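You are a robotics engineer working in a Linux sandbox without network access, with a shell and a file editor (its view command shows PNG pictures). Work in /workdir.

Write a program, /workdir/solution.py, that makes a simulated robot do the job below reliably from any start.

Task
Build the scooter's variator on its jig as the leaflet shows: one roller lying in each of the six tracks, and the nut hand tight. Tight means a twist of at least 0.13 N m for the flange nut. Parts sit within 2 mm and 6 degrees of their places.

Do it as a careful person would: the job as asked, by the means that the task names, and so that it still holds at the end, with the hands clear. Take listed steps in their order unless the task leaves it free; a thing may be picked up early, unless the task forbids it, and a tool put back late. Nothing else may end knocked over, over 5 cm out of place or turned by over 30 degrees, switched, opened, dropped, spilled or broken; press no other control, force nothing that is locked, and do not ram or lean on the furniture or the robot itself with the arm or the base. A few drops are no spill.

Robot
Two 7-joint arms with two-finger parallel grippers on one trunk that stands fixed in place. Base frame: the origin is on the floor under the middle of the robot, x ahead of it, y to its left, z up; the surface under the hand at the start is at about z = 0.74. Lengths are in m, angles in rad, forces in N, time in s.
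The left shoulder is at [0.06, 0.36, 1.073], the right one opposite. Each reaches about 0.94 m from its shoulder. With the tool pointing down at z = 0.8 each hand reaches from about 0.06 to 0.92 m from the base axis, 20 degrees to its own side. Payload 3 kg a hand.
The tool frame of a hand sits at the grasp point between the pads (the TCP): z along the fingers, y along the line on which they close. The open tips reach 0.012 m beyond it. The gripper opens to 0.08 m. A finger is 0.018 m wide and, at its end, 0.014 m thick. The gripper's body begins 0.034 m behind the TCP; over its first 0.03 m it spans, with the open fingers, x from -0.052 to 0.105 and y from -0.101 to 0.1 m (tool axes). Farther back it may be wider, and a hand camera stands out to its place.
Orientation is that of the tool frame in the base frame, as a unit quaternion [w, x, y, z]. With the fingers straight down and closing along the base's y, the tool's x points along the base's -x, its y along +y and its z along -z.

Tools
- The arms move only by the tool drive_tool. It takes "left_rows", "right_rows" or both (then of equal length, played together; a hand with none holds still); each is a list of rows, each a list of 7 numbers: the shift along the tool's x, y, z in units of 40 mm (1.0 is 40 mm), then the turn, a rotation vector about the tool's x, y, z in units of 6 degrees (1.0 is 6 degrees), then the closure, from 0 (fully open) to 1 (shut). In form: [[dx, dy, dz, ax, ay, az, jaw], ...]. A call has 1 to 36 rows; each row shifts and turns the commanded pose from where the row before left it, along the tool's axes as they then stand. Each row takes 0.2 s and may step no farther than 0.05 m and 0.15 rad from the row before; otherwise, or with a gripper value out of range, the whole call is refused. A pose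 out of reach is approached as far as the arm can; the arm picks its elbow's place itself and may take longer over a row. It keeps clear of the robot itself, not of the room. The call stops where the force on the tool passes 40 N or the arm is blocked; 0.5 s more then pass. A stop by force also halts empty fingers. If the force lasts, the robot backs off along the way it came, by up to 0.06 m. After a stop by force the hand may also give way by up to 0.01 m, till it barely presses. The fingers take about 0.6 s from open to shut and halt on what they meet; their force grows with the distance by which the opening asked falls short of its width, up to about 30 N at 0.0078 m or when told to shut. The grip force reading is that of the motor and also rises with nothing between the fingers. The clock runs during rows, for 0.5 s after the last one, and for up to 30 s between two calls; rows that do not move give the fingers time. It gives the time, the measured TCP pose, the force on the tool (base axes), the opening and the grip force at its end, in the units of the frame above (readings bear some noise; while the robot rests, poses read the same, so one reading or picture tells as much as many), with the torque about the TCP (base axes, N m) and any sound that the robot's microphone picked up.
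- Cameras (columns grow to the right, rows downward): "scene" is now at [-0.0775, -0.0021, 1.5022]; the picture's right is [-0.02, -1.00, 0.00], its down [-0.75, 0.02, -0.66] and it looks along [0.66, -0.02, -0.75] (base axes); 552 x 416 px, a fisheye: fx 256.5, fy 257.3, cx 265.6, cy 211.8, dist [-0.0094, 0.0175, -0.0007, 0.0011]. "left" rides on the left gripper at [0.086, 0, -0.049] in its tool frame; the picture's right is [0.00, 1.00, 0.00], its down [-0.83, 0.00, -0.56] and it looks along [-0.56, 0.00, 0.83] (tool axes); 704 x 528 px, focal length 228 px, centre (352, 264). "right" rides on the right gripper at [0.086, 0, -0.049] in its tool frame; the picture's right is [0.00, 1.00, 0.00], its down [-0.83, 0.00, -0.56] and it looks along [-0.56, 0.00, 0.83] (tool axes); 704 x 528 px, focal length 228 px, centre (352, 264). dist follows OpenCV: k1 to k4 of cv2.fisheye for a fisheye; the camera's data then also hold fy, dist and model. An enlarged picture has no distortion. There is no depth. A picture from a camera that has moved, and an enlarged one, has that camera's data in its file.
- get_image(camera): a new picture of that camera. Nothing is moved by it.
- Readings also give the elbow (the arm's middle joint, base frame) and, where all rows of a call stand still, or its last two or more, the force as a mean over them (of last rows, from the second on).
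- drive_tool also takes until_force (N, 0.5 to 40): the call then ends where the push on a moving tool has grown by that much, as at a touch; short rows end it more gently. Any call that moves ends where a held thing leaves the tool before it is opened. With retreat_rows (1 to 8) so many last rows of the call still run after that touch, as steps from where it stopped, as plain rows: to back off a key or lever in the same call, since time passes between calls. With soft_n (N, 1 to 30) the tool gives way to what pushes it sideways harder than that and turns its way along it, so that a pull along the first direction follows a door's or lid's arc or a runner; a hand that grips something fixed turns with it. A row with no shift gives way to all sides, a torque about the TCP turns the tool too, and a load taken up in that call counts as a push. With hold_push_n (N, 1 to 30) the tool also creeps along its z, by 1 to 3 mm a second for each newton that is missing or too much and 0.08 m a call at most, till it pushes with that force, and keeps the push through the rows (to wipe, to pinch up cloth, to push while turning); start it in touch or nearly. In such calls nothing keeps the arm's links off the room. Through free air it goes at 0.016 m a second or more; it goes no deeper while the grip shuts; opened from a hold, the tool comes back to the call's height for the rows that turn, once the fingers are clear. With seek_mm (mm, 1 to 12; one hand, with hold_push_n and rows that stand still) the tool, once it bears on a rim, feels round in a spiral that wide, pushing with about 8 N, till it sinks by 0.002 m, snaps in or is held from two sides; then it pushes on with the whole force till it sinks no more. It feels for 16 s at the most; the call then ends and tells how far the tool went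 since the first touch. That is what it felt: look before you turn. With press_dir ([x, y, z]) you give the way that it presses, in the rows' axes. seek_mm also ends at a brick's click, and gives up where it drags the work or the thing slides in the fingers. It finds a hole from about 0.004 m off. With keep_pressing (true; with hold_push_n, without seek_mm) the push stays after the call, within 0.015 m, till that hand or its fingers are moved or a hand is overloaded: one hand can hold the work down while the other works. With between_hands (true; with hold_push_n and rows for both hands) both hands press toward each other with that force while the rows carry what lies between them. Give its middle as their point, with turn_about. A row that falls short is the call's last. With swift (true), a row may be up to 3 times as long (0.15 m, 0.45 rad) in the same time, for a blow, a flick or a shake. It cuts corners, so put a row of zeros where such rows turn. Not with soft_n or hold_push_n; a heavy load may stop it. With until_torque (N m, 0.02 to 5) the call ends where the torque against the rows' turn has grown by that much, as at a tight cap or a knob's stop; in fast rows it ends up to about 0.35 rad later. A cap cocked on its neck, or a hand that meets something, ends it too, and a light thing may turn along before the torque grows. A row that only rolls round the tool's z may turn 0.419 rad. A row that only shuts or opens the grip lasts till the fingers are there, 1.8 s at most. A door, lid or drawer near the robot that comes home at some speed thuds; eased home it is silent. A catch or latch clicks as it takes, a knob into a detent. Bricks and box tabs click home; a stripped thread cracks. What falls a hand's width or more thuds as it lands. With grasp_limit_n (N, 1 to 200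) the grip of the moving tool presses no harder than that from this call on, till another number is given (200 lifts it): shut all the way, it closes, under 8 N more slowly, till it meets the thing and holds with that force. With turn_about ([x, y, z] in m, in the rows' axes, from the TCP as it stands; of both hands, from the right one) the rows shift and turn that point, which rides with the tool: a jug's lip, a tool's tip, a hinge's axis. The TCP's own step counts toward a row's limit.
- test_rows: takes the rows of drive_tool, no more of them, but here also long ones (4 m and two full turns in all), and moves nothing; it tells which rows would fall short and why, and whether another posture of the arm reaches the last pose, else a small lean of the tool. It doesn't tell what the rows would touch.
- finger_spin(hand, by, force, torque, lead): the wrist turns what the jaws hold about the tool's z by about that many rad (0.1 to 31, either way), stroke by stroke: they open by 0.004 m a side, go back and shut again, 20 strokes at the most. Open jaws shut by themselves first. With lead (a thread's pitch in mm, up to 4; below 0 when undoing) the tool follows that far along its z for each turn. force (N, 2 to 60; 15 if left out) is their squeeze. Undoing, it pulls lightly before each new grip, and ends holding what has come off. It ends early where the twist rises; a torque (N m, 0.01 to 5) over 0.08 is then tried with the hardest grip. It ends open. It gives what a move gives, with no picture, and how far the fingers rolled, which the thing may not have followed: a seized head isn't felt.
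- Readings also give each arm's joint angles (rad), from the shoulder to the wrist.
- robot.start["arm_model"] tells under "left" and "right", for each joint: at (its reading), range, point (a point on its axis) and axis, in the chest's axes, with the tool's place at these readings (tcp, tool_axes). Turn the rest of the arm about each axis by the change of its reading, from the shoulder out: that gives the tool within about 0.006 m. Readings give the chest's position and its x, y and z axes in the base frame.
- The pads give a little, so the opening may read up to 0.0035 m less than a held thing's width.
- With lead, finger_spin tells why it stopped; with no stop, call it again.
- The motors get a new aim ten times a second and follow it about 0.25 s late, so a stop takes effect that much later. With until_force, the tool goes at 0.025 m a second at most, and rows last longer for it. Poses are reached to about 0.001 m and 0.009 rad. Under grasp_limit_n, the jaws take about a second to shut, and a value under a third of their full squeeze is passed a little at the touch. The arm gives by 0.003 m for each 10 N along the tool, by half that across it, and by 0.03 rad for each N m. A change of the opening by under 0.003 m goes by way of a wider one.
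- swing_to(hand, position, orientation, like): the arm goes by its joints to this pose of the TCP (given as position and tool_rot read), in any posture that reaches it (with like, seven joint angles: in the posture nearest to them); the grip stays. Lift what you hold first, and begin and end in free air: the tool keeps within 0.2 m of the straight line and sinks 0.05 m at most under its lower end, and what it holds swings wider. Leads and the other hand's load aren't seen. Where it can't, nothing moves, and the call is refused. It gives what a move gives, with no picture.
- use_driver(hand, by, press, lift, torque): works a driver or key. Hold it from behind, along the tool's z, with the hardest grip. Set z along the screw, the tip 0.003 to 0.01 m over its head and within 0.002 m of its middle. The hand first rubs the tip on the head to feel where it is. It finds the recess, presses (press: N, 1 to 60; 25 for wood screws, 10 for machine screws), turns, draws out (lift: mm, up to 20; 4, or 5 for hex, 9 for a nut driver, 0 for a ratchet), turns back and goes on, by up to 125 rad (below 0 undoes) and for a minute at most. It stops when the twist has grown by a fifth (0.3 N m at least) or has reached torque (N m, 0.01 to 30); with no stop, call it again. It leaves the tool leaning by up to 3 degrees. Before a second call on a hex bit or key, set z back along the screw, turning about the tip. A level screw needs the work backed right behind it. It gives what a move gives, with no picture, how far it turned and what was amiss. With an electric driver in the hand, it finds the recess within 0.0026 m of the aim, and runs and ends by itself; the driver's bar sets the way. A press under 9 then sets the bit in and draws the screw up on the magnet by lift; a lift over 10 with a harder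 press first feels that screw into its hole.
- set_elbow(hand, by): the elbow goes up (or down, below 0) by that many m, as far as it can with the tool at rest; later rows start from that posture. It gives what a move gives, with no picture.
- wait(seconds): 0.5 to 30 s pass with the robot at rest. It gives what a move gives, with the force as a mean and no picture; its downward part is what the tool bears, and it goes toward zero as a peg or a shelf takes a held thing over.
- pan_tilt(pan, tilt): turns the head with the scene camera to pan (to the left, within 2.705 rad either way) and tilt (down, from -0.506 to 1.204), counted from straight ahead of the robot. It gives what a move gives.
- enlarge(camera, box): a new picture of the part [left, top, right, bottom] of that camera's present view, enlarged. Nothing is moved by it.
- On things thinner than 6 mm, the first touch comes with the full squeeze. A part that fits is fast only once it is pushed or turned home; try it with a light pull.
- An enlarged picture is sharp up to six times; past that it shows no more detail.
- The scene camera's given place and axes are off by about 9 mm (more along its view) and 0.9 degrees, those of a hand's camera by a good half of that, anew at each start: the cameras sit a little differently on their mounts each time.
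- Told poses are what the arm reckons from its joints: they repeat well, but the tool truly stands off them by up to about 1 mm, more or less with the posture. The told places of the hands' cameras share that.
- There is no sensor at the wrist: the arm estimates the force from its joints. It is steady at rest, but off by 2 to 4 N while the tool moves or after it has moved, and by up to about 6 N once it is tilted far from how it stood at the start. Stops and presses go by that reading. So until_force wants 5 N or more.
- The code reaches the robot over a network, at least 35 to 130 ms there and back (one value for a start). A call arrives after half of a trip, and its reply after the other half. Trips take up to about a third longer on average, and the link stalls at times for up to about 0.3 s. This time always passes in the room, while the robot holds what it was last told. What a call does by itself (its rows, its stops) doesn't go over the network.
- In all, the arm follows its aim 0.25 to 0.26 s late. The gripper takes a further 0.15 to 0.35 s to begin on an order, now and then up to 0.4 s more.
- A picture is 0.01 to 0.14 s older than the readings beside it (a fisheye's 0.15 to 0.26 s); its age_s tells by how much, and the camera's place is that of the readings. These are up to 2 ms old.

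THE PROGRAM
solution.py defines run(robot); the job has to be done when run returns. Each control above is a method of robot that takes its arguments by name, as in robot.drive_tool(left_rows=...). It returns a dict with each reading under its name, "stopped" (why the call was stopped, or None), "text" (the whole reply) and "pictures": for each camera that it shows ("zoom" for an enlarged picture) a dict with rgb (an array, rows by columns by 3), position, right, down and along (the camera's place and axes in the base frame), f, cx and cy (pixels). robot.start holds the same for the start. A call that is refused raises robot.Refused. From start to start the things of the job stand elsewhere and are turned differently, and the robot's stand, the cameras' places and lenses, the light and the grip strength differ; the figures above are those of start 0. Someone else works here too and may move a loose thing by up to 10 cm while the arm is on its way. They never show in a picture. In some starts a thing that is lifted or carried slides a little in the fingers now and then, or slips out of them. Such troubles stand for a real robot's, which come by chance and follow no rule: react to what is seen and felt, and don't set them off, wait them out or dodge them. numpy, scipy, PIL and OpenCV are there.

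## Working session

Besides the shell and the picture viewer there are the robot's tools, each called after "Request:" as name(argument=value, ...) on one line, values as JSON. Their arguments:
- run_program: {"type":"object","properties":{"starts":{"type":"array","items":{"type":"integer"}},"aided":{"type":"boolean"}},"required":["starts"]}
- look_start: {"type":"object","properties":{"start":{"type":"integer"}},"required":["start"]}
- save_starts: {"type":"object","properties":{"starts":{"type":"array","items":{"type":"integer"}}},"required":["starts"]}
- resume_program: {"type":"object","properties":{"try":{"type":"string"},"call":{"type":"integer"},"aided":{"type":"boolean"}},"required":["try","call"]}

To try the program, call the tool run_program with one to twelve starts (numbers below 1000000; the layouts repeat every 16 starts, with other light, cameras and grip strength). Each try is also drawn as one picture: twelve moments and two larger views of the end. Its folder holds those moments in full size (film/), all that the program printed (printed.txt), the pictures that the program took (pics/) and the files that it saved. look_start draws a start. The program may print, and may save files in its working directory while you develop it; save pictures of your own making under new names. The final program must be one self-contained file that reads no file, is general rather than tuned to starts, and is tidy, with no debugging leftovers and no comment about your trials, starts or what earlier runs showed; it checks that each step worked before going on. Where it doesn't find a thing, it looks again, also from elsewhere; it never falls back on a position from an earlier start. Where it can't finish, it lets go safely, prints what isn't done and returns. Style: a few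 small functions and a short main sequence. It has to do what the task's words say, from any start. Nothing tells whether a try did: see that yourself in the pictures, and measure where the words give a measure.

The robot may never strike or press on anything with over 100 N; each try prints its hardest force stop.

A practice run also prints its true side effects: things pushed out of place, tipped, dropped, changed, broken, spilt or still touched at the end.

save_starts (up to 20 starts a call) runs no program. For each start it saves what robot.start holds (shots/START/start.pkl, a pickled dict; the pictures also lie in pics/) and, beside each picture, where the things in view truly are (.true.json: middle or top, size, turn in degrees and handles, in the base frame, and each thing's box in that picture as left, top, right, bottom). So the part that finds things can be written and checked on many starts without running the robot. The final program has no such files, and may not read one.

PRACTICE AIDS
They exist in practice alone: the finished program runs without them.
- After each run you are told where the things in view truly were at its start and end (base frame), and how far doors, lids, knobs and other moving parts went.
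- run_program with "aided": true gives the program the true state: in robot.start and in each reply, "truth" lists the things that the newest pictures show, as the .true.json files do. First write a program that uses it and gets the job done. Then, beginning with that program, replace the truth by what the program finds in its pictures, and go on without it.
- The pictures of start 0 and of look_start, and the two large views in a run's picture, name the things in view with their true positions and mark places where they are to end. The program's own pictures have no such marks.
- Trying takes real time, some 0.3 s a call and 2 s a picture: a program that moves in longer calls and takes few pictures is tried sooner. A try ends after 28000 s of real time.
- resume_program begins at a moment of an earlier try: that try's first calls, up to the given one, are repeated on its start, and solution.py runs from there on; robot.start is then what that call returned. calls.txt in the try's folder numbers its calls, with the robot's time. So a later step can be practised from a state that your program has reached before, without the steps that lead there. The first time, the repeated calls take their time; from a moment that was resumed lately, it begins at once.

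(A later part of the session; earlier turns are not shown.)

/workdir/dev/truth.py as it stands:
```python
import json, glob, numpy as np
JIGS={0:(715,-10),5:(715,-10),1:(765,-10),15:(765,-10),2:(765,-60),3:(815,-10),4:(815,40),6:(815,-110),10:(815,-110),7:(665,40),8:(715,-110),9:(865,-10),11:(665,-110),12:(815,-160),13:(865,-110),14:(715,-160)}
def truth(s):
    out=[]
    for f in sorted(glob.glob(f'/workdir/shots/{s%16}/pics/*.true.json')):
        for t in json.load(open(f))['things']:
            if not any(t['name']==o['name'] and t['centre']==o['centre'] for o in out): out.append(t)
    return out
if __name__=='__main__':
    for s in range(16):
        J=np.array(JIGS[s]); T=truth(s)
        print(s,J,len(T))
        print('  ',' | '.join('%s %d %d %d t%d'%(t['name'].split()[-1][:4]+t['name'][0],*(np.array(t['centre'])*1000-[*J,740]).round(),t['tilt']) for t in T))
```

```bash
cd /workdir && cat src/7_*.py src/8_*.py; cat dev/devlog.py dev/mk.sh
```

```text
# ------------------------------------------------------------------- looking

def go(bench, hand, goal, **options):
    """Takes a hand to a pose, with the other one out of the way."""
    for other in bench.hands:
        if other is not hand:
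            park(bench, other)
    hand.travel(goal, bench.blocks(), **options)


def park(bench, hand):
    if norm((hand.aim - hand.home)[:3, 3]) > 20:
        hand.travel(hand.home, bench.blocks())


def find_jig(bench, hand):
    for x, y in itertools.product((600, 480), (-100, 100, -300)):
        go(bench, hand, shift((x, y, 1050)) @ attitude(0))
        view = hand.look(np.array([x + 100, y, TABLE]), 500)
        for pixel in itertools.islice(view.patches(RED, 190, 0.15, lambda points: points[..., 0] < 1200), 3):
            point = view.on_level(pixel, TABLE + 14) - Z * 14
            guesses = [shift(point) @ turn(Z * yaw) for yaw in range(-60, 61, 5)]
            score, T = locate(hand.look(point, 150), JIG, guesses, 50, (9, 9, 9, 1, 1, 4))
            if score > 0.6:
                return shift(T[:3, 3] * (1, 1, 0) + Z * TABLE) @ turn(Z * bearing(T[:3, 0]))
    raise Mishap("the jig is not to be seen")


def calibrate(bench, hand):
    """Finds how a hand's camera sits from views of the jig; gives the jig's pose as that hand has it."""
    point, slack = apply(bench.jig, Z * 40), (9, 9, 9, 2, 2, 2)
    views, seen = [], []
    for yaw, tip, distance in ((-170, 25, 220), (-110, 0, 200), (-50, 15, 260), (90, 10, 200), (30, -20, 200),
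                               (0, 0, 200)):
        go(bench, hand, hand.facing(point, distance, bearing(point - hand.shoulder) + hand.sign * yaw, tip), land=False)
        view = hand.look(point - Z * 20, 105)
        _, T = locate(view, JIG, [bench.jig @ turn(Z * a) for a in (-2, 0, 2)], 25, slack)
        score, T = refine(view, JIG, T, slack)
        if score > 0.6:
            views.append(view)
            seen.append(T)
    if len(views) < 4:
        raise Mishap(f"the {hand.side} camera does not see the jig well")
    hand.white = np.percentile(views[-1].colours(apply(seen[-1], LABEL)), 75, axis=0)
    hand.mount, jig, _ = fit_mount(views, seen, bench.jig)
    return jig


def scan(bench, hand, y, tip=0.0):
    """Looks anew at a strip of the table, y to the left of the jig."""
    point = apply(bench.jig, (-40, y, 0))
    hand.set_gap(80, move=False)
    go(bench, hand, hand.facing(point, 320, 0, tip), land=False)
    if 200 < abs(y) < 350:
        bench.find_board(hand.look(apply(bench.jig, (-75, 275 * hand.sign, 0)), 220), hand.sign)
    bench.forget(point, 75, Y)
    for x in (-140, 10):
        bench.find_parts(hand.look(apply(bench.jig, (x, y, 0)), 125))


def survey(bench):
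    """Finds the jig, sets both hands by it, and finds the parts."""
    bench.set_jig(find_jig(bench, bench.hands[0]))
    for hand in bench.hands:
        jig = calibrate(bench, hand)
        if hand is bench.hands[0]:
            bench.set_jig(raised(jig, TABLE - jig[2, 3]))
        hand.aim = shift((bench.jig - jig)[:3, 3]) @ hand.aim
        hand.offset = hand.offset + (bench.jig - jig)[:3, 3]
        for y in (225, 75, 375, 525):
            scan(bench, hand, y * hand.sign)


def find(bench, shape):
    """The loose parts of a shape; looks for one, from other places too, if none is known."""
    last = bench.last_place[1] - bench.jig[1, 3]
    strips = sorted(range(-525, 526, 150), key=lambda y: abs(y - last))
    for y, tip in [(last, 10)] + [(y, 20) for y in strips] + [(y * 6 / 7, -10) for y in strips] + [(None, None)]:
        parts = [part for part in bench.loose if part.shape is shape]
        if parts:
            return [part for part in parts if bench.on_work(part.middle)] or parts
        if y is not None:
            scan(bench, bench.hands[int(y > 0)], y, tip)
    raise Mishap(f"no {shape.name} is to be seen")


def inspect(bench, plan):
    """The part of a plan, as the hand sees it from close by."""
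    hand, part = plan.hand, plan.part
    if bench.on_work(part.middle):
        return part
    go(bench, hand, hand.facing(part.middle, 140, hand.split(plan.start @ plan.grip.tool)[1]), land=False)
    bench.forget(part.middle, part.shape.radius + 3)
    bench.last_place = part.middle
    for radius in (part.shape.radius + 25, 130):
        bench.find_parts(hand.look(part.middle, radius))
        near = [other for other in bench.loose if other.shape is part.shape and norm(other.middle - part.middle) < 15]
        if near:
            return near[0]
    return None


def regard(hand):
    """Corrects the pose of the part in a hand by a picture."""
    shape, held = hand.load.shape, hand.load.pose
    view = hand.look(apply(hand.pose, hand.load.middle), 1.3 * max(shape.radius, shape.height / 2) + 6)
    guesses = [view.tool @ held @ turn(Z * a) for a in ((0, -15, 15, 30) if shape is NUT else (0,))]
    score, T = locate(view, shape, guesses, 5, (2, 2, 2, 3, 3, 3))
    if score > 0.35:
        hand.load = Part(shape, inv(view.tool) @ T)
    return score > 0.35


def view_work(bench, hand, from_above=False):
    """A picture of the work, from the robot's side or from above."""
    point = apply(bench.jig, Z * 72)
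    yaw = bearing(point - hand.shoulder)
    attitudes = [attitude(yaw + hand.sign * spin, tip) for spin, tip in ((0, 30), (-90, 25), (-170, 12))]
    go(bench, hand, hand.viewing(point + Z * 160, attitudes) if from_above else hand.facing(point, 160, yaw), land=False)
    view = hand.look(point, 52)
    bench.refit(view)
    return view


def check_work(bench, hand, shape):
    """Looks which parts of a shape sit in their places; tells whether they are more than before."""
    before = bench.missing(shape)
    hand.set_gap(45, move=False)
    view = view_work(bench, hand, from_above=shape is ROLLER)
    bench.forget(bench.jig[:3, 3], 43)
    bench.built = [part for part in bench.built if part.shape is not ROLLER or shape is not ROLLER]
    for seat in bench.free_seats(shape):
        bench.check_seat(view, shape, seat)
    if shape in (ROLLER, BUSH, WASHER, NUT) and bench.missing(shape) >= before:
        bench.find_stray(view, shape)
    return bench.missing(shape) < before


# ------------------------------------------------------------------ handling

NUDGES = np.vstack([np.zeros(3)] + [polar(radius, first + np.array([0, 180, 90, 270]))
                                    for radius, first in ((1.0, 0), (1.5, 45), (2.2, 0))])


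def pick(bench, plan):
    hand, shape, tool = plan.hand, plan.part.shape, plan.start @ plan.grip.tool
    up = unit(Z - tool[:3, 1] * tool[2, 1])
    flat = shape.height < 3 and apply(plan.grip.tool, FINGER)[:, 2].min() > 0
    hand.set_gap(plan.grip.width + OPENING, move=False)
    go(bench, hand, shift(35 * up) @ tool)
    bench.forget(plan.part.middle, shape.radius + 3)
    if hand.feel(raised(tool, -2 * flat), 5) > 2 + 2 * flat:
        raise Mishap(f"something is in the way of the fingers at the {shape.name}")
    hand.set_gap(0)
    if not 0.65 * plan.grip.width < hand.gap < plan.grip.width + 4.5:
        hand.set_gap(plan.grip.width + OPENING)
        raise Mishap(f"the fingers missed the {shape.name}")
    hand.load = Part(shape, shift((inv(hand.pose) @ tool)[:3, 3] * (1, 0, 1)) @ inv(plan.grip.tool))
    hand.move(shift(20 * up) @ hand.aim, 8)


def let_go(hand, wider=OPENING):
    hand.load = None
    hand.set_gap(hand.gap + wider)
    hand.move(raised(hand.aim, 45), 20)


def carry(bench, hand, pose):
    """Brings the part in a hand to a pose, and looks how it is held; tells whether it was seen."""
    go(bench, hand, pose @ inv(hand.load.pose))
    return regard(hand)


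def lower(hand, goal, short):
    """Lowers the part in a hand till it is less than some way short of a pose, trying a little to
    each side where it is caught. Gives the shift by which it went down."""
    for nudge in apply(turn(Z * (bearing(hand.aim[:3, 1]) - 90)), NUDGES):
        tool = shift(nudge) @ goal @ inv(hand.load.pose)
        hand.move(raised(tool, max(hand.aim[2, 3] - tool[2, 3], 0)))
        if hand.feel(tool) < short:
            return nudge
        hand.move(raised(hand.aim, hand.pose[2, 3] + 4 - hand.aim[2, 3]), 8)
        regard(hand)
    raise Mishap(f"the {hand.load.shape.name} does not go down")


def set_down(bench, hand, pose):
    """Sets the part in a hand on the table."""
    shape = hand.load.shape
    carry(bench, hand, raised(pose, 25))
    hand.feel(raised(pose, -1) @ inv(hand.load.pose))
    let_go(hand)
    bench.sightings.append(bench.settled(shape, pose))


def put_away(bench, hand):
    """Sets the part in a hand on a free spot, tilted as it is."""
    shape, pose = hand.load.shape, hand.aim @ hand.load.pose
    spot = free_spot(bench, hand.load)
    places = [(0, shape.resting(spot, angle_between(pose[:3, 2], Z), yaw)) for yaw in range(0, 360, 15)]
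    grip = Grip(inv(hand.load.pose), hand.gap, 0)
    costs, poses = best_holds(hand, shape, [grip], places, bench.blocks())
    lift = spot[2] + 0.5 - apply(pose, shape.corners)[:, 2].min()
    set_down(bench, hand, poses[0] if costs[0] < np.inf else placed(pose, (*spot[:2], pose[2, 3] + lift)))


def fetch(bench, shape, goals):
    """Picks up a part so that it can be brought to a goal, by way of the table if need be."""
    for _ in range(7):
        parts = find(bench, shape)
        plan = choose(bench, parts, goals)
        if not plan:
            bench.forget(parts[0].middle, 1)
            raise Mishap(f"there is no way to take hold of the {shape.name}")
        plan.hand.set_gap(plan.grip.width + OPENING, move=False)
        part = inspect(bench, plan)
        holds = pick_plans(bench, [plan.hand], part) if part else []
        if part and plan.stopover:
            plan = complete(bench, holds + pinch_plans(bench, [plan.hand], part), [(0, plan.goal)])
            if plan:
                pick(bench, plan)
                set_down(bench, plan.hand, plan.goal)
        elif plan := complete(bench, holds, goals):
            pick(bench, plan)
            return plan
    raise Mishap(f"the {shape.name} could not be brought into a good grip")


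def turn_sheave(bench, angle):
    """Turns the sheave on the shaft by one of its pins, or by the bush on it."""
    sheave, = bench.fitted(SHEAVE)
    arc = [sheave.pose @ turn(Z * a) for a in np.linspace(0, angle, int(abs(angle) / 6) + 3)]
    blocks = [TABLE_TOP] + bench.furniture + sheave.blocks[:3] + sum((p.blocks for p in bench.fitted(PLATE)), [])
    options = []
    for hand, seat in itertools.product(bench.hands, ON_SHEAVE[BUSH]):
        shape, knob = (PIN, seat[:3, 3] * (1, 1, 0)) if bench.is_free(BUSH, sheave.pose @ seat) else (BUSH, seat[:3, 3])
        grips = [grip._replace(tool=T @ grip.tool) for grip in GRIPS[shape] for T in PIN.likenesses]
        tools = np.array([shift(apply(T, knob)) for T in arc])[:, None] @ np.array([grip.tool for grip in grips])
        costs = hold_costs(hand, tools[[0, len(arc) // 2, -1]], grips[0].width, blocks).max(axis=0)
        costs += [grip.cost + (hand is not bench.hands[0]) for grip in grips] + bench.whim(len(grips))
        options.append((costs.min(), hand, list(tools[:, costs.argmin()]), grips[0].width))
    cost, hand, tools, width = min(options, key=lambda option: option[0])
    if cost == np.inf:
        raise Mishap("no pin of the sheave is within reach")
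    hand.set_gap(width + OPENING, move=False)
    go(bench, hand, raised(tools[0], 25))
    if hand.feel(tools[0]) > 2:
        raise Mishap("something is in the way of the fingers at the sheave")
    hand.set_gap(width - 3.5)
    hand.follow(tools[1:])
    let_go(hand)
    bench.move_built(sheave, arc[-1])
    view_work(bench, hand, from_above=True)


# ------------------------------------------------------------------ building

def bring_seat_near(bench, shape):
    """Turns the sheave while all its free seats are much harder to reach than they could be."""
    grips = [grip for grip in GRIPS[shape] if (grip.width == 13 if shape is ROLLER else grip.cost < 0.4)]
    for _ in range(3):
        sheave, angles = bench.fitted(SHEAVE)[0], np.arange(-180, 180, 15)
        first, *others = [inv(sheave.pose) @ seat for seat in bench.free_seats(shape)]
        costs = []
        for T in [sheave.pose @ turn(Z * a) for a in angles]:
            blocks = [block for part in bench.built if part is not sheave for block in part.blocks[:2]
                      if part.shape not in ON_SHEAVE] + Part(SHEAVE, T).blocks + bench.furniture
            costs.append(min(best_holds(hand, shape, grips, releases(shape, T @ first), blocks)[0].min()
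                             for hand in bench.hands))
        here = [0] + [bearing(apply(seat, shape.middle)) - bearing(apply(first, shape.middle)) for seat in others]
        if not np.interp(here, angles, np.minimum(costs, 99), period=360).min() > min(costs) + 3:
            return
        turns = wrap(angles[np.array(costs) < min(costs) + 1.2, None] - here).ravel()
        turn_sheave(bench, np.clip(min(turns, key=abs), -60, 60))


def square_sheave(bench):
    """Turns the sheave, and the plate with it, as the leaflet shows them."""
    for _ in range(3):
        error = wrap(SHEAVE_YAW - bearing((inv(bench.jig) @ bench.fitted(PLATE)[0].pose)[:3, 0]), 120)
        if abs(error) < 2:
            return
        turn_sheave(bench, error)


def lay_roller(bench, hand, goal):
    """Lowers a roller as far into its track as the fingers allow."""
    over = inv(bench.fitted(SHEAVE)[0].pose) @ goal
    carry(bench, hand, raised(goal, 18))
    bench.refit(hand.look(apply(bench.jig, Z * 72), 52))
    tool = bench.fitted(SHEAVE)[0].pose @ over @ inv(hand.load.pose)
    hand.move(raised(tool, 14))
    if hand.feel(raised(tool, -1), 2.5, 6) > 5:
        raise Mishap("something is in the way of the fingers at the track")
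    let_go(hand, 4)


def plug_bush(bench, hand, goal):
    """Slides a bush onto its pin, and then, taking the pin along, into the plate's hole."""
    holes = apply(bench.fitted(PLATE)[0].pose, PINS)
    hole = holes[norm(holes - goal[:3, 3], axis=1).argmin()]
    if not carry(bench, hand, raised(goal, 17.5)):
        raise Mishap("the guide bush has shifted in the fingers")
    nudge = lower(hand, raised(goal, 7), 2.5)
    lower(hand, placed(goal, (*(hole + nudge)[:2], goal[2, 3] - 2)), 3.3)
    let_go(hand)


def slide_on_shaft(bench, hand, goal):
    if not carry(bench, hand, raised(goal, TABLE + SHAFT_TIP + 4.5 - goal[2, 3])):
        raise Mishap(f"the {hand.load.shape.name} has shifted in the fingers")
    lower(hand, goal, 2.5)
    let_go(hand)


def build_in(bench, shape):
    """Brings one part of a shape into its place."""
    if bench.setbacks and check_work(bench, bench.hands[0], shape):
        return
    if shape in ON_SHEAVE and not any(bench.on_work(part.middle) for part in bench.loose):
        bring_seat_near(bench, shape)
    if shape is WASHER:
        square_sheave(bench)
    plan = fetch(bench, shape, [place for seat in bench.free_seats(shape) for place in releases(shape, seat)])
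    {ROLLER: lay_roller, BUSH: plug_bush}.get(shape, slide_on_shaft)(bench, plan.hand, plan.goal)
    if not check_work(bench, plan.hand, shape):
        raise Mishap(f"the {shape.name} does not sit in its place")


def see_nut(bench, hand):
    """The height and the yaw of the nut on the shaft, corrected by a picture."""
    nut, = bench.fitted(NUT)
    view = bench.screened(hand.look(nut.middle, 26), NUT)
    guesses = [raised(T, z) for T in spun(nut.pose, 60, 20) for z in (0, -2.5, 2.5)]
    score, T = max((refine(view, NUT, T, (0.3, 0.3, 2, 1, 1, 10)) for T in guesses), key=lambda fit: fit[0])
    T = T if score > 0.35 else nut.pose
    return T[2, 3] - TABLE, bearing(T[:3, 0])


def plan_strokes(bench):
    """The hand, the grip, and the range of the nut's yaw (from, to) through which they can best turn it."""
    yaws, nut = np.arange(0, 720, 10), bench.fitted(NUT)[0]
    grips = [grip for grip in GRIPS[NUT] if grip.width == 19 and grip.cost < 2]
    poses = np.array([bench.on_shaft(NUT_SEAT, yaw) for yaw in yaws])
    options = []
    for hand in bench.hands:
        costs = hold_costs(hand, poses[:, None] @ np.array([grip.tool for grip in grips]), 21, bench.blocks(nut))
        for span, first in itertools.product((7, 13, 19), range(36)):
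            worst = costs[first:first + span + 1].max(axis=0) + [grip.cost for grip in grips]
            options.append((worst.min() + 30 / span, hand, grips[worst.argmin()], yaws[first + span], yaws[first]))
    cost, *best = min(options, key=lambda option: option[0])
    if cost == np.inf:
        raise Mishap("the nut is out of reach")
    return best


def tighten(bench):
    """Turns the nut down, stroke by stroke, till it resists enough to force the jaws apart."""
    hand, grip, most, least = plan_strokes(bench)

    def tools(height, start, end, step, pitch=0.0):
        return [bench.on_shaft(height + pitch * (yaw - start) / 360, yaw) @ grip.tool
                for yaw in np.linspace(start, end, int(abs(end - start) / step) + 2)]

    hand.set_gap(28, move=False)
    go(bench, hand, bench.on_shaft(SEATS[NUT] + 20, most - 30) @ grip.tool)
    yaw = most - 30
    for stroke in range(70):
        last = yaw
        if stroke % 3 == 0:
            height, yaw = see_nut(bench, hand)
        yaw = most - (most - yaw) % 60
        hand.set_gap(28, move=False)
        hand.play([hand.aim] + tools(height if stroke else SEATS[NUT] + 20, last, yaw, 24), 0.6, swift=True)
        if not stroke and hand.feel(bench.on_shaft(height, yaw) @ grip.tool) > 3:
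            raise Mishap("something is in the way of the fingers at the nut")
        hand.set_gap(0)
        gap = hand.gap
        while yaw > least:
            end = max(least, yaw - (25 if height < NUT_SEAT + 1.5 else 360))
            stop = hand.play(tools(height - 0.7 * (height > 98), yaw, end, 14, 1.5), until_torque=0.45, swift=True)
            reached = end + wrap(bearing((hand.pose @ inv(grip.tool))[:3, 0]) - end)
            height, yaw = height - 1.5 * (yaw - reached) / 360, reached if stop else end
            if hand.gap > gap + 0.6 and height < NUT_SEAT + 1.5:
                return let_go(hand)
            if stop:
                break
        bench.move_built(bench.fitted(NUT)[0], bench.on_shaft(height, yaw))
    raise Mishap("the nut does not get tight")


# ------------------------------------------------------------------- the job

def clear_hands(bench):
    """Sets down what the hands hold, and gets them clear of the table."""
    for hand in bench.hands:
        hand.aim = hand.pose
        if hand.load:
            put_away(bench, hand)
        elif hand.pose[2, 3] < TABLE + 160:
            bench.last_place = hand.pose[:3, 3]
            let_go(hand)


def recover(bench):
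    """Clears the hands after a mishap, and looks at the table where it happened."""
    clear_hands(bench)
    if bench.built or bench.sightings:
        y = bench.last_place[1] - bench.jig[1, 3]
        scan(bench, bench.hands[int(y > 0)], y, 10)


def persist(bench, step, *arguments):
    """Does a step, and tries it again after a mishap."""
    for bench.setbacks in range(min(8, bench.patience)):
        try:
            if bench.setbacks:
                recover(bench)
            return step(bench, *arguments)
        except Mishap as mishap:
            bench.patience -= 1
            print(f"Setback: {mishap}.")
    raise Mishap("too many setbacks")


def run(robot):
    bench = Bench([Hand(robot, "right"), Hand(robot, "left")])
    try:
        persist(bench, survey)
        for shape in ORDER:
            while bench.missing(shape):
                persist(bench, build_in, shape)
        persist(bench, tighten)
    except Mishap:
        missing = [f"{shape.name} ({bench.missing(shape)})" for shape in ORDER if bench.missing(shape)]
        print(f"Not done: the nut is not tight; parts not built in: {', '.join(missing) or 'none'}.")
    for step in [clear_hands] + [functools.partial(park, hand=hand) for hand in bench.hands]:
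        with contextlib.suppress(Mishap):
            step(bench)

# ---- dev logging
import pickle, time, sys, traceback
np.set_printoptions(precision=2,suppress=True,linewidth=200)
_LOG=[]; _TXT=[]; _T=[0.0]; _CALL=[0]; _EV=[]
def _fmt(a): return '%.2f'%a if isinstance(a,(float,np.floating)) else str(a)
def note(*a): _TXT.append('%6.1f c%-4d '%(_T[0],_CALL[0])+' '.join(map(_fmt,a)))
def _pose(T): return '%s ax%s yaw %.1f'%(T[:3,3],T[:3,2],bearing(T[:3,0]))
_look=Hand.look
def _logged(self,point,radius):
    v=_look(self,point,radius); _CALL[0]+=1
    _LOG.append(dict(rgb=cv2.imencode('.png',v.rgb)[1],f=v.focal,cx=v.centre[0]+.5,cy=v.centre[1]+.5,tool=v.tool,mount=self.mount,white=self.white,gap=v.gap,side=self.side,point=np.array(point),time=self.reading['time'],fits=[],by=sys._getframe(1).f_code.co_name))
    v.index=len(_LOG)-1; note('  look',v.index,self.side,_LOG[-1]['by'],np.array(point),radius)
    return v
Hand.look=_logged
_play=Hand.play
def _played(self,poses,trust=0.0,**o):
    n=len(self.rows(poses,3 if o.get('swift') else 1)); r=_play(self,poses,trust,**o); _T[0]=self.reading['time']; _CALL[0]+=(n+35)//36
    f=sys._getframe(1); who=[]
    while len(who)<3 and f: who+=[f.f_code.co_name] if f.f_code.co_name not in ('follow','_w','go') else []; f=f.f_back
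    extra=[l for l in self.reading['text'].split('\n') if 'sound' in l.lower() or 'microphone' in l.lower() or 'heard' in l.lower()]
    note('   ',self.side[0],'<'.join(who),n,self.pose[:3,3].round(1),'err',(self.pose-poses[-1])[:3,3],'%.1f'%norm(turn_vector(self.pose@inv(poses[-1]))),'gap %.1f'%self.gap,'F',np.round(self.read('wrist_force'),1),'Mz %.2f'%self.read('wrist_torque')[2],'st %.2f'%self.strain(self.pose),('STOP '+r) if r else '',extra or '')
    return r
Hand.play=_played
def _wrap(name,after):
    f=globals()[name]
    def _w(*a,**k):
        t=time.process_time(); r=f(*a,**k); after(sys._getframe(1).f_code.co_name,a,r,time.process_time()-t); return r
    globals()[name]=_w
def _fit(by,a,r,t):
    if by in ('recognise','locate','<listcomp>') and not (by=='<listcomp>' and sys._getframe(3).f_code.co_name not in ('locate','recognise')): return
    note('  fit',by,a[0].index,a[1].name,r[0],_pose(r[1])); _LOG[a[0].index]['fits'].append((a[1].name,r[0],r[1]))
_wrap('locate',_fit); _wrap('refine',_fit)
_wrap('regard',lambda by,a,r,t:note('  held',apply(r,a[1].middle),'change',apply(r,a[1].middle)-apply(a[2],a[1].middle),turn_vector(r@inv(a[2]))))
_wrap('fit_mount',lambda by,a,r,t:note('mount',(inv(LENS)@r[0])[:3,3],turn_vector(inv(LENS)@r[0]),'jig',_pose(r[1]),r[2]))
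_wrap('scan',lambda by,a,r,t:note('scan',a[2],'cpu',t,[(p.shape.name.split()[-1],round(float(p.score),2),*p.middle.round().astype(int).tolist()) for p in a[0].loose if abs(p.middle[1]-a[0].jig[1,3]-a[2])<90]))
_wrap('inspect',lambda by,a,r,t:note('inspect',*((r.shape.name,r.score,_pose(r.pose),'moved',r.middle-a[1].part.middle) if r else ('NOT FOUND',))))
def _lean(T): return 'lean %.0f tip %.0f'%(angle_between(T[:3,2],-Z),np.degrees(np.arcsin(T[2,0])))
_pick=pick
def pick(bench,p):
    note('PICK',p.part.shape.name,p.hand.side,'cost',p.cost,'w',p.grip.width,_lean(p.start@p.grip.tool),'->',_lean(p.goal@p.grip.tool),'goal',_pose(p.goal),'held',apply(inv(p.grip.tool),p.part.shape.middle)); _pick(bench,p)
_wrap('choose',lambda by,a,r,t:(note('CHOOSE cpu',t,r and (r.hand.side,round(r.cost,1),r.part.middle,r.stopover)),r and r.stopover and _EV.append('stage-'+r.part.shape.name.split()[-1])))
_wrap('turn_sheave',lambda by,a,r,t:(note('TURNED',a[1],'now',bearing(a[0].fitted(SHEAVE)[0].pose[:3,0])),_EV.append('turn')))
_print=print
def print(*a): note('PRINT',*a); _EV.append('[%.0f %s]'%(_T[0],' '.join(map(str,a))[:110]))
_run=run
def run(robot):
    t0=time.time()
    try: (body if 'body' in globals() else _run)(robot)
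    except Exception: note(traceback.format_exc()); _EV.append(traceback.format_exc()[-400:])
    finally:
        pickle.dump(_LOG,open('views.pkl','wb')); open('log.txt','w').write('\n'.join(_TXT)+'\n')
        _print('sim %.0f real %.0f cpu %.0f'%(_T[0],time.time()-t0,time.process_time()),*_EV)
#!/bin/bash
cd /workdir; cat src/[1-8]_*.py dev/devlog.py "$@" > solution.py; python3 -m py_compile solution.py; date
```

```bash
cd /workdir && cat dev/t_seat.py dev/t_plan.py dev/ed.py dev/util.py dev/show.py; ls runs | tail -20
```

```text
import sys; sys.path.insert(0,'/workdir/dev')
from util import *
import re
class R: start={f'{s}_{k}':v for s in ('left','right') for k,v in (('position',[.4,0,1]),('tool_rot',[0,0,1,0]))}
_loc=locate; out=[]
def locate(*a,**k):
    r=_loc(*a,**k); out.append(r); return r
import util; util.locate=locate
for run,J in (('017_start0',(714.73,-10.09)),('017_start2',(765.11,-60.98)),('017_start15',(764.87,-9.61))):
    V=load(run); print(run); ims=[]
    B=Bench([]); B.set_jig(shift((*J,740)))
    for i,v in enumerate(V):
        if v.info['by']!='view_work' or i+1>=len(V) or V[i+1].info['by']!='confirm': continue
        shape=SHAPES[V[i+1].info['fits'][0][0]]; t=time.time()
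        for n,s,T in v.info['fits']:
            if n==SHEAVE.name: B.move_built(B.fitted(SHEAVE)[0],T)
        out.clear(); B.refit(v); rf=[round(float(s),2) for s,T in out]; B.sightings=[]; before=B.missing(shape)
        if shape is ROLLER: B.built=[p for p in B.built if p.shape is not ROLLER]
        res=[]
        for seat in B.free_seats(shape):
            B.check_seat(v,shape,seat); s,T=out[-1]; o=apply(T,shape.middle)-apply(seat,shape.middle); res.append('%.2f(%.1f,%.1f)'%(s,norm(o[:2]),o[2]))
        if shape in (ROLLER,BUSH,WASHER,NUT):
            out.clear(); B.find_stray(v,shape); res.append('stray '+' '.join('%.2f'%s for s,T in out))
        print(i,shape.name,rf,*res,'missing',B.missing(shape),'%.1fs'%(time.time()-t))
        if B.sightings and run=='017_start0': v.screens=[]; ims.append(draw(v,[(p.shape,p.pose) for p in B.sightings]))
        if shape is PLATE and B.missing(PLATE): B.built.append(B.sightings[0])
    if ims: mont(ims[:6],3,520)
import sys; sys.path.insert(0,'/workdir/dev')
import time; t0=time.time()
from util import *
from truth import *
from multiprocessing import Pool
print('import',time.time()-t0,{k.name:len(v) for k,v in GRIPS.items()})
class R: start={f'{s}_{k}':v for s in ('left','right') for k,v in (('position',[.4,0,1]),('tool_rot',[0,0,1,0]))}
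def lean(T): return '%.0f/%.0f'%(angle_between(T[:3,2],-Z),np.degrees(np.arcsin(T[2,0])))
def scene(s):
    f=f'/tmp/scene{s}.pkl'
    B=Bench([Hand(R,'right'),Hand(R,'left')]); names={x.name:x for x in ORDER+[BOARD]}
    try: J,bo,si=pickle.load(open(f,'rb'))
    except Exception:
        V,J=tiles(s); J=raised(J['right'],740-J['right'][2,3]); B.set_jig(J)
        wide=[v for v in V if 1/v.scale(v.info['point'])>0.7]
        for v in wide: B.find_board(v,1 if v.info['side']=='left' else -1)
        rc=B.recognise; B.recognise=lambda v,*a:(lambda p:(p.score>.66 and p.shape.period==120 and B.sightings.append(p),p)[1])(rc(v,*a))
        for v in V:
            if v not in wide: B.find_parts(v)
        bo={k:p.pose for k,p in B.boards.items()}; si=[(p.shape.name,p.pose,p.score) for p in B.loose]; pickle.dump((J,bo,si),open(f,'wb'))
    B.set_jig(J); B.boards={k:Part(BOARD,T) for k,T in bo.items()}; B.sightings=[Part(names[n],T,sc) for n,T,sc in si]
    return B
def one(s):
    B=scene(s); out=['== %d'%s]; sheave=B.jig@shift(Z*49.2)@turn(Z*62)
    for shape in ORDER:
        t0=time.process_time(); line=shape.name.split()[-1][:4]
        if not [p for p in B.loose if p.shape is shape]: out.append(line+' none'); continue
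        if shape is ROLLER: goals=[in_track(sheave,a,25,42.5) for a in (TRACKS if B.jig[0,3]<790 else [120,135])]
        elif shape is BUSH: goals=[sheave@shift(polar(33,a,24.8)) for a in (105,120,135)] if B.jig[0,3]>790 else [T for T in [sheave@shift(p+Z*24.8) for p in PINS] if is_free(B,BUSH,T)]
        else: goals=spun(B.jig@shift(Z*HEIGHTS[shape][1])@turn(Z*62),shape.period*(shape is not PLATE),15)
        for k in range(4):
            parts=[p for p in B.loose if p.shape is shape]
            p=choose(B,parts,goals)
            if not p: line+=' NO PLAN'; B.forget(parts[0].middle,1); break
            line+=' %s%.0f %s>%s'%(p.hand.side[0],p.cost,lean(p.start@p.grip.tool),lean(p.goal@p.grip.tool))+' PINCH'*bool(p.grip.cost==0 and p.grip.width==2*shape.radius+1)
            B.forget(p.part.middle,1)
            if not p.stopover: break
            line+=' STAGE(t%.0f)'%angle_between(p.goal[:3,2],Z); B.sightings.append(B.settled(shape,p.goal))
        seat=sheave if shape is SHEAVE else raised(p.goal if p else goals[0],HEIGHTS[shape][2]-HEIGHTS[shape][1]) if shape in HEIGHTS else in_track(sheave,TRACKS[len(B.fitted(ROLLER))],21.3,17.2) if shape is ROLLER else p.goal if p else goals[0]
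        B.built.append(Part(shape,seat@shift(Z*500*(shape is BUSH and B.jig[0,3]>790)))); t=time.process_time()-t0; out+=[line+(' %.0fs'%t if t>4 else '')]*bool(not p or p.cost>8 or k>0)
    B.built=[p for p in B.built if p.shape is not BUSH]+[Part(BUSH,sheave@shift(p+Z*24.8)) for p in PINS]; h,g,m,l=plan_strokes(B); out.append('strokes %s %d..%d tip %.0f'%(h.side,m,l,np.degrees(np.arcsin(g.tool[2,0]))))
    return ' | '.join(out)
if __name__=='__main__':
    for o in Pool(2).imap(one,[int(a) for a in sys.argv[1:]] or range(16)): print(o,flush=True)
def sub(f,a,b):
    f='/workdir/src/'+f if not f.startswith('/') else f
    s=open(f).read(); assert s.count(a)==1,(f,s.count(a),a); open(f,'w').write(s.replace(a,b))
def cut(f,a,b,new):
    f='/workdir/src/'+f if not f.startswith('/') else f
    s=open(f).read(); i=s.index(a); j=s.index(b,i) if b else len(s); open(f,'w').write(s[:i]+new+s[j:])
import glob, pickle, time, sys
SRC=''.join(open(f).read() for f in sorted(glob.glob('/workdir/src/[1-8]_*.py')))
exec(compile(SRC,'src','exec'))
SHAPES={x.name:x for x in list(ORDER)+[JIG,BOARD]}
np.set_printoptions(precision=2,suppress=True,linewidth=170)
def toolpose(pic,r,h,mode='b'):
    C=np.eye(4); C[:3,:3]=Rotation.from_matrix(np.array([pic['right'],pic['down'],pic['along']]).T).as_matrix(); C[:3,3]=np.array(pic['position'])*1000
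    T=C@inv(LENS)
    return T if mode=='a' else placed(T,np.array(r[h+'_position'])*1000)
def draw(view,items,gamma=0.7):
    im=np.ascontiguousarray((255*(view.rgb/view.rgb.max())**gamma).astype('u1')[...,::-1])
    for shape,T in items:
        for u,v in view.outline(shape,T)[1]:
            cv2.circle(im,(int(u*16),int(v*16)),14,(0,0,255),-1,cv2.LINE_AA,4)
    return im
def mont(ims,cols,w=704,out='/tmp/m.png'):
    ims=[cv2.resize(i,(w,w*3//4),interpolation=cv2.INTER_AREA) for i in ims]
    while len(ims)%cols: ims.append(np.zeros_like(ims[0]))
    cv2.imwrite(out,np.vstack([np.hstack(ims[i:i+cols]) for i in range(0,len(ims),cols)]))
def load(run):
    out=[]
    for d in pickle.load(open(glob.glob(f'/workdir/runs/{run}*/views.pkl')[0],'rb')):
        d['rgb']=cv2.imdecode(d['rgb'],1); v=View(d,d['tool'],d['mount'],d['gap'],d.get('white',np.ones(3))); v.info=d; out.append(v)
    return out
def runof(s): return glob.glob(f'/workdir/runs/01[56]_start{s%16+16}')[0].split('/')[-1]
def tiles(s):
    V=load(runof(s)); J=V[0].info['jigs']
    out=[v for v in V if abs(v.info['point'][2]-740)<3 and not np.allclose(v.info['mount'],LENS) and any(abs(v.info['point'][0]-J[v.info['side']][0,3]-x)<6 for x in (-145,35,-75))]
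    for side in J:
        cal=[v for v in V if v.info['side']==side and abs(v.info['point'][2]-760)<3][-1]; mine=[v for v in out if v.info['side']==side]
        cal.camera=cal.tool@mine[0].info['mount']; cal.eye=cal.camera[:3,3]
        w=np.percentile(cal.colours(apply(J[side],LABEL)),75,axis=0)
        for v in mine: v.white=w
    return out,J
import sys; sys.path.insert(0,'/workdir/dev')
from util import *
names=SHAPES
run=sys.argv[1]; V=load(run); ims=[]
for a in sys.argv[2:]:
    plain=a.endswith('p'); v=V[int(a.rstrip('p'))]; best={}
    for n,s,T in v.info['fits']:
        if s>best.get(n,(0,))[0]: best[n]=(s,T)
    im=draw(v,[] if plain else [(names[n],T) for n,(s,T) in best.items()])
    cv2.putText(im,a+' '+v.info['by']+' '+' '.join('%s %.2f'%(n[-6:],s) for n,(s,T) in best.items()),(5,22),0,.7,(0,255,255),2); ims.append(im)
n=len(ims); mont(ims,1 if n==1 else 2 if n<=4 else 3 if n<=9 else 4,704 if n<=4 else 520 if n<=9 else 400)
015_start16
015_start20
015_start25
015_start29
016_start17
016_start18
016_start19
016_start21
016_start22
016_start23
016_start24
016_start26
016_start27
016_start28
016_start30
016_start31
017_start0
017_start15
017_start2
017_start7
```

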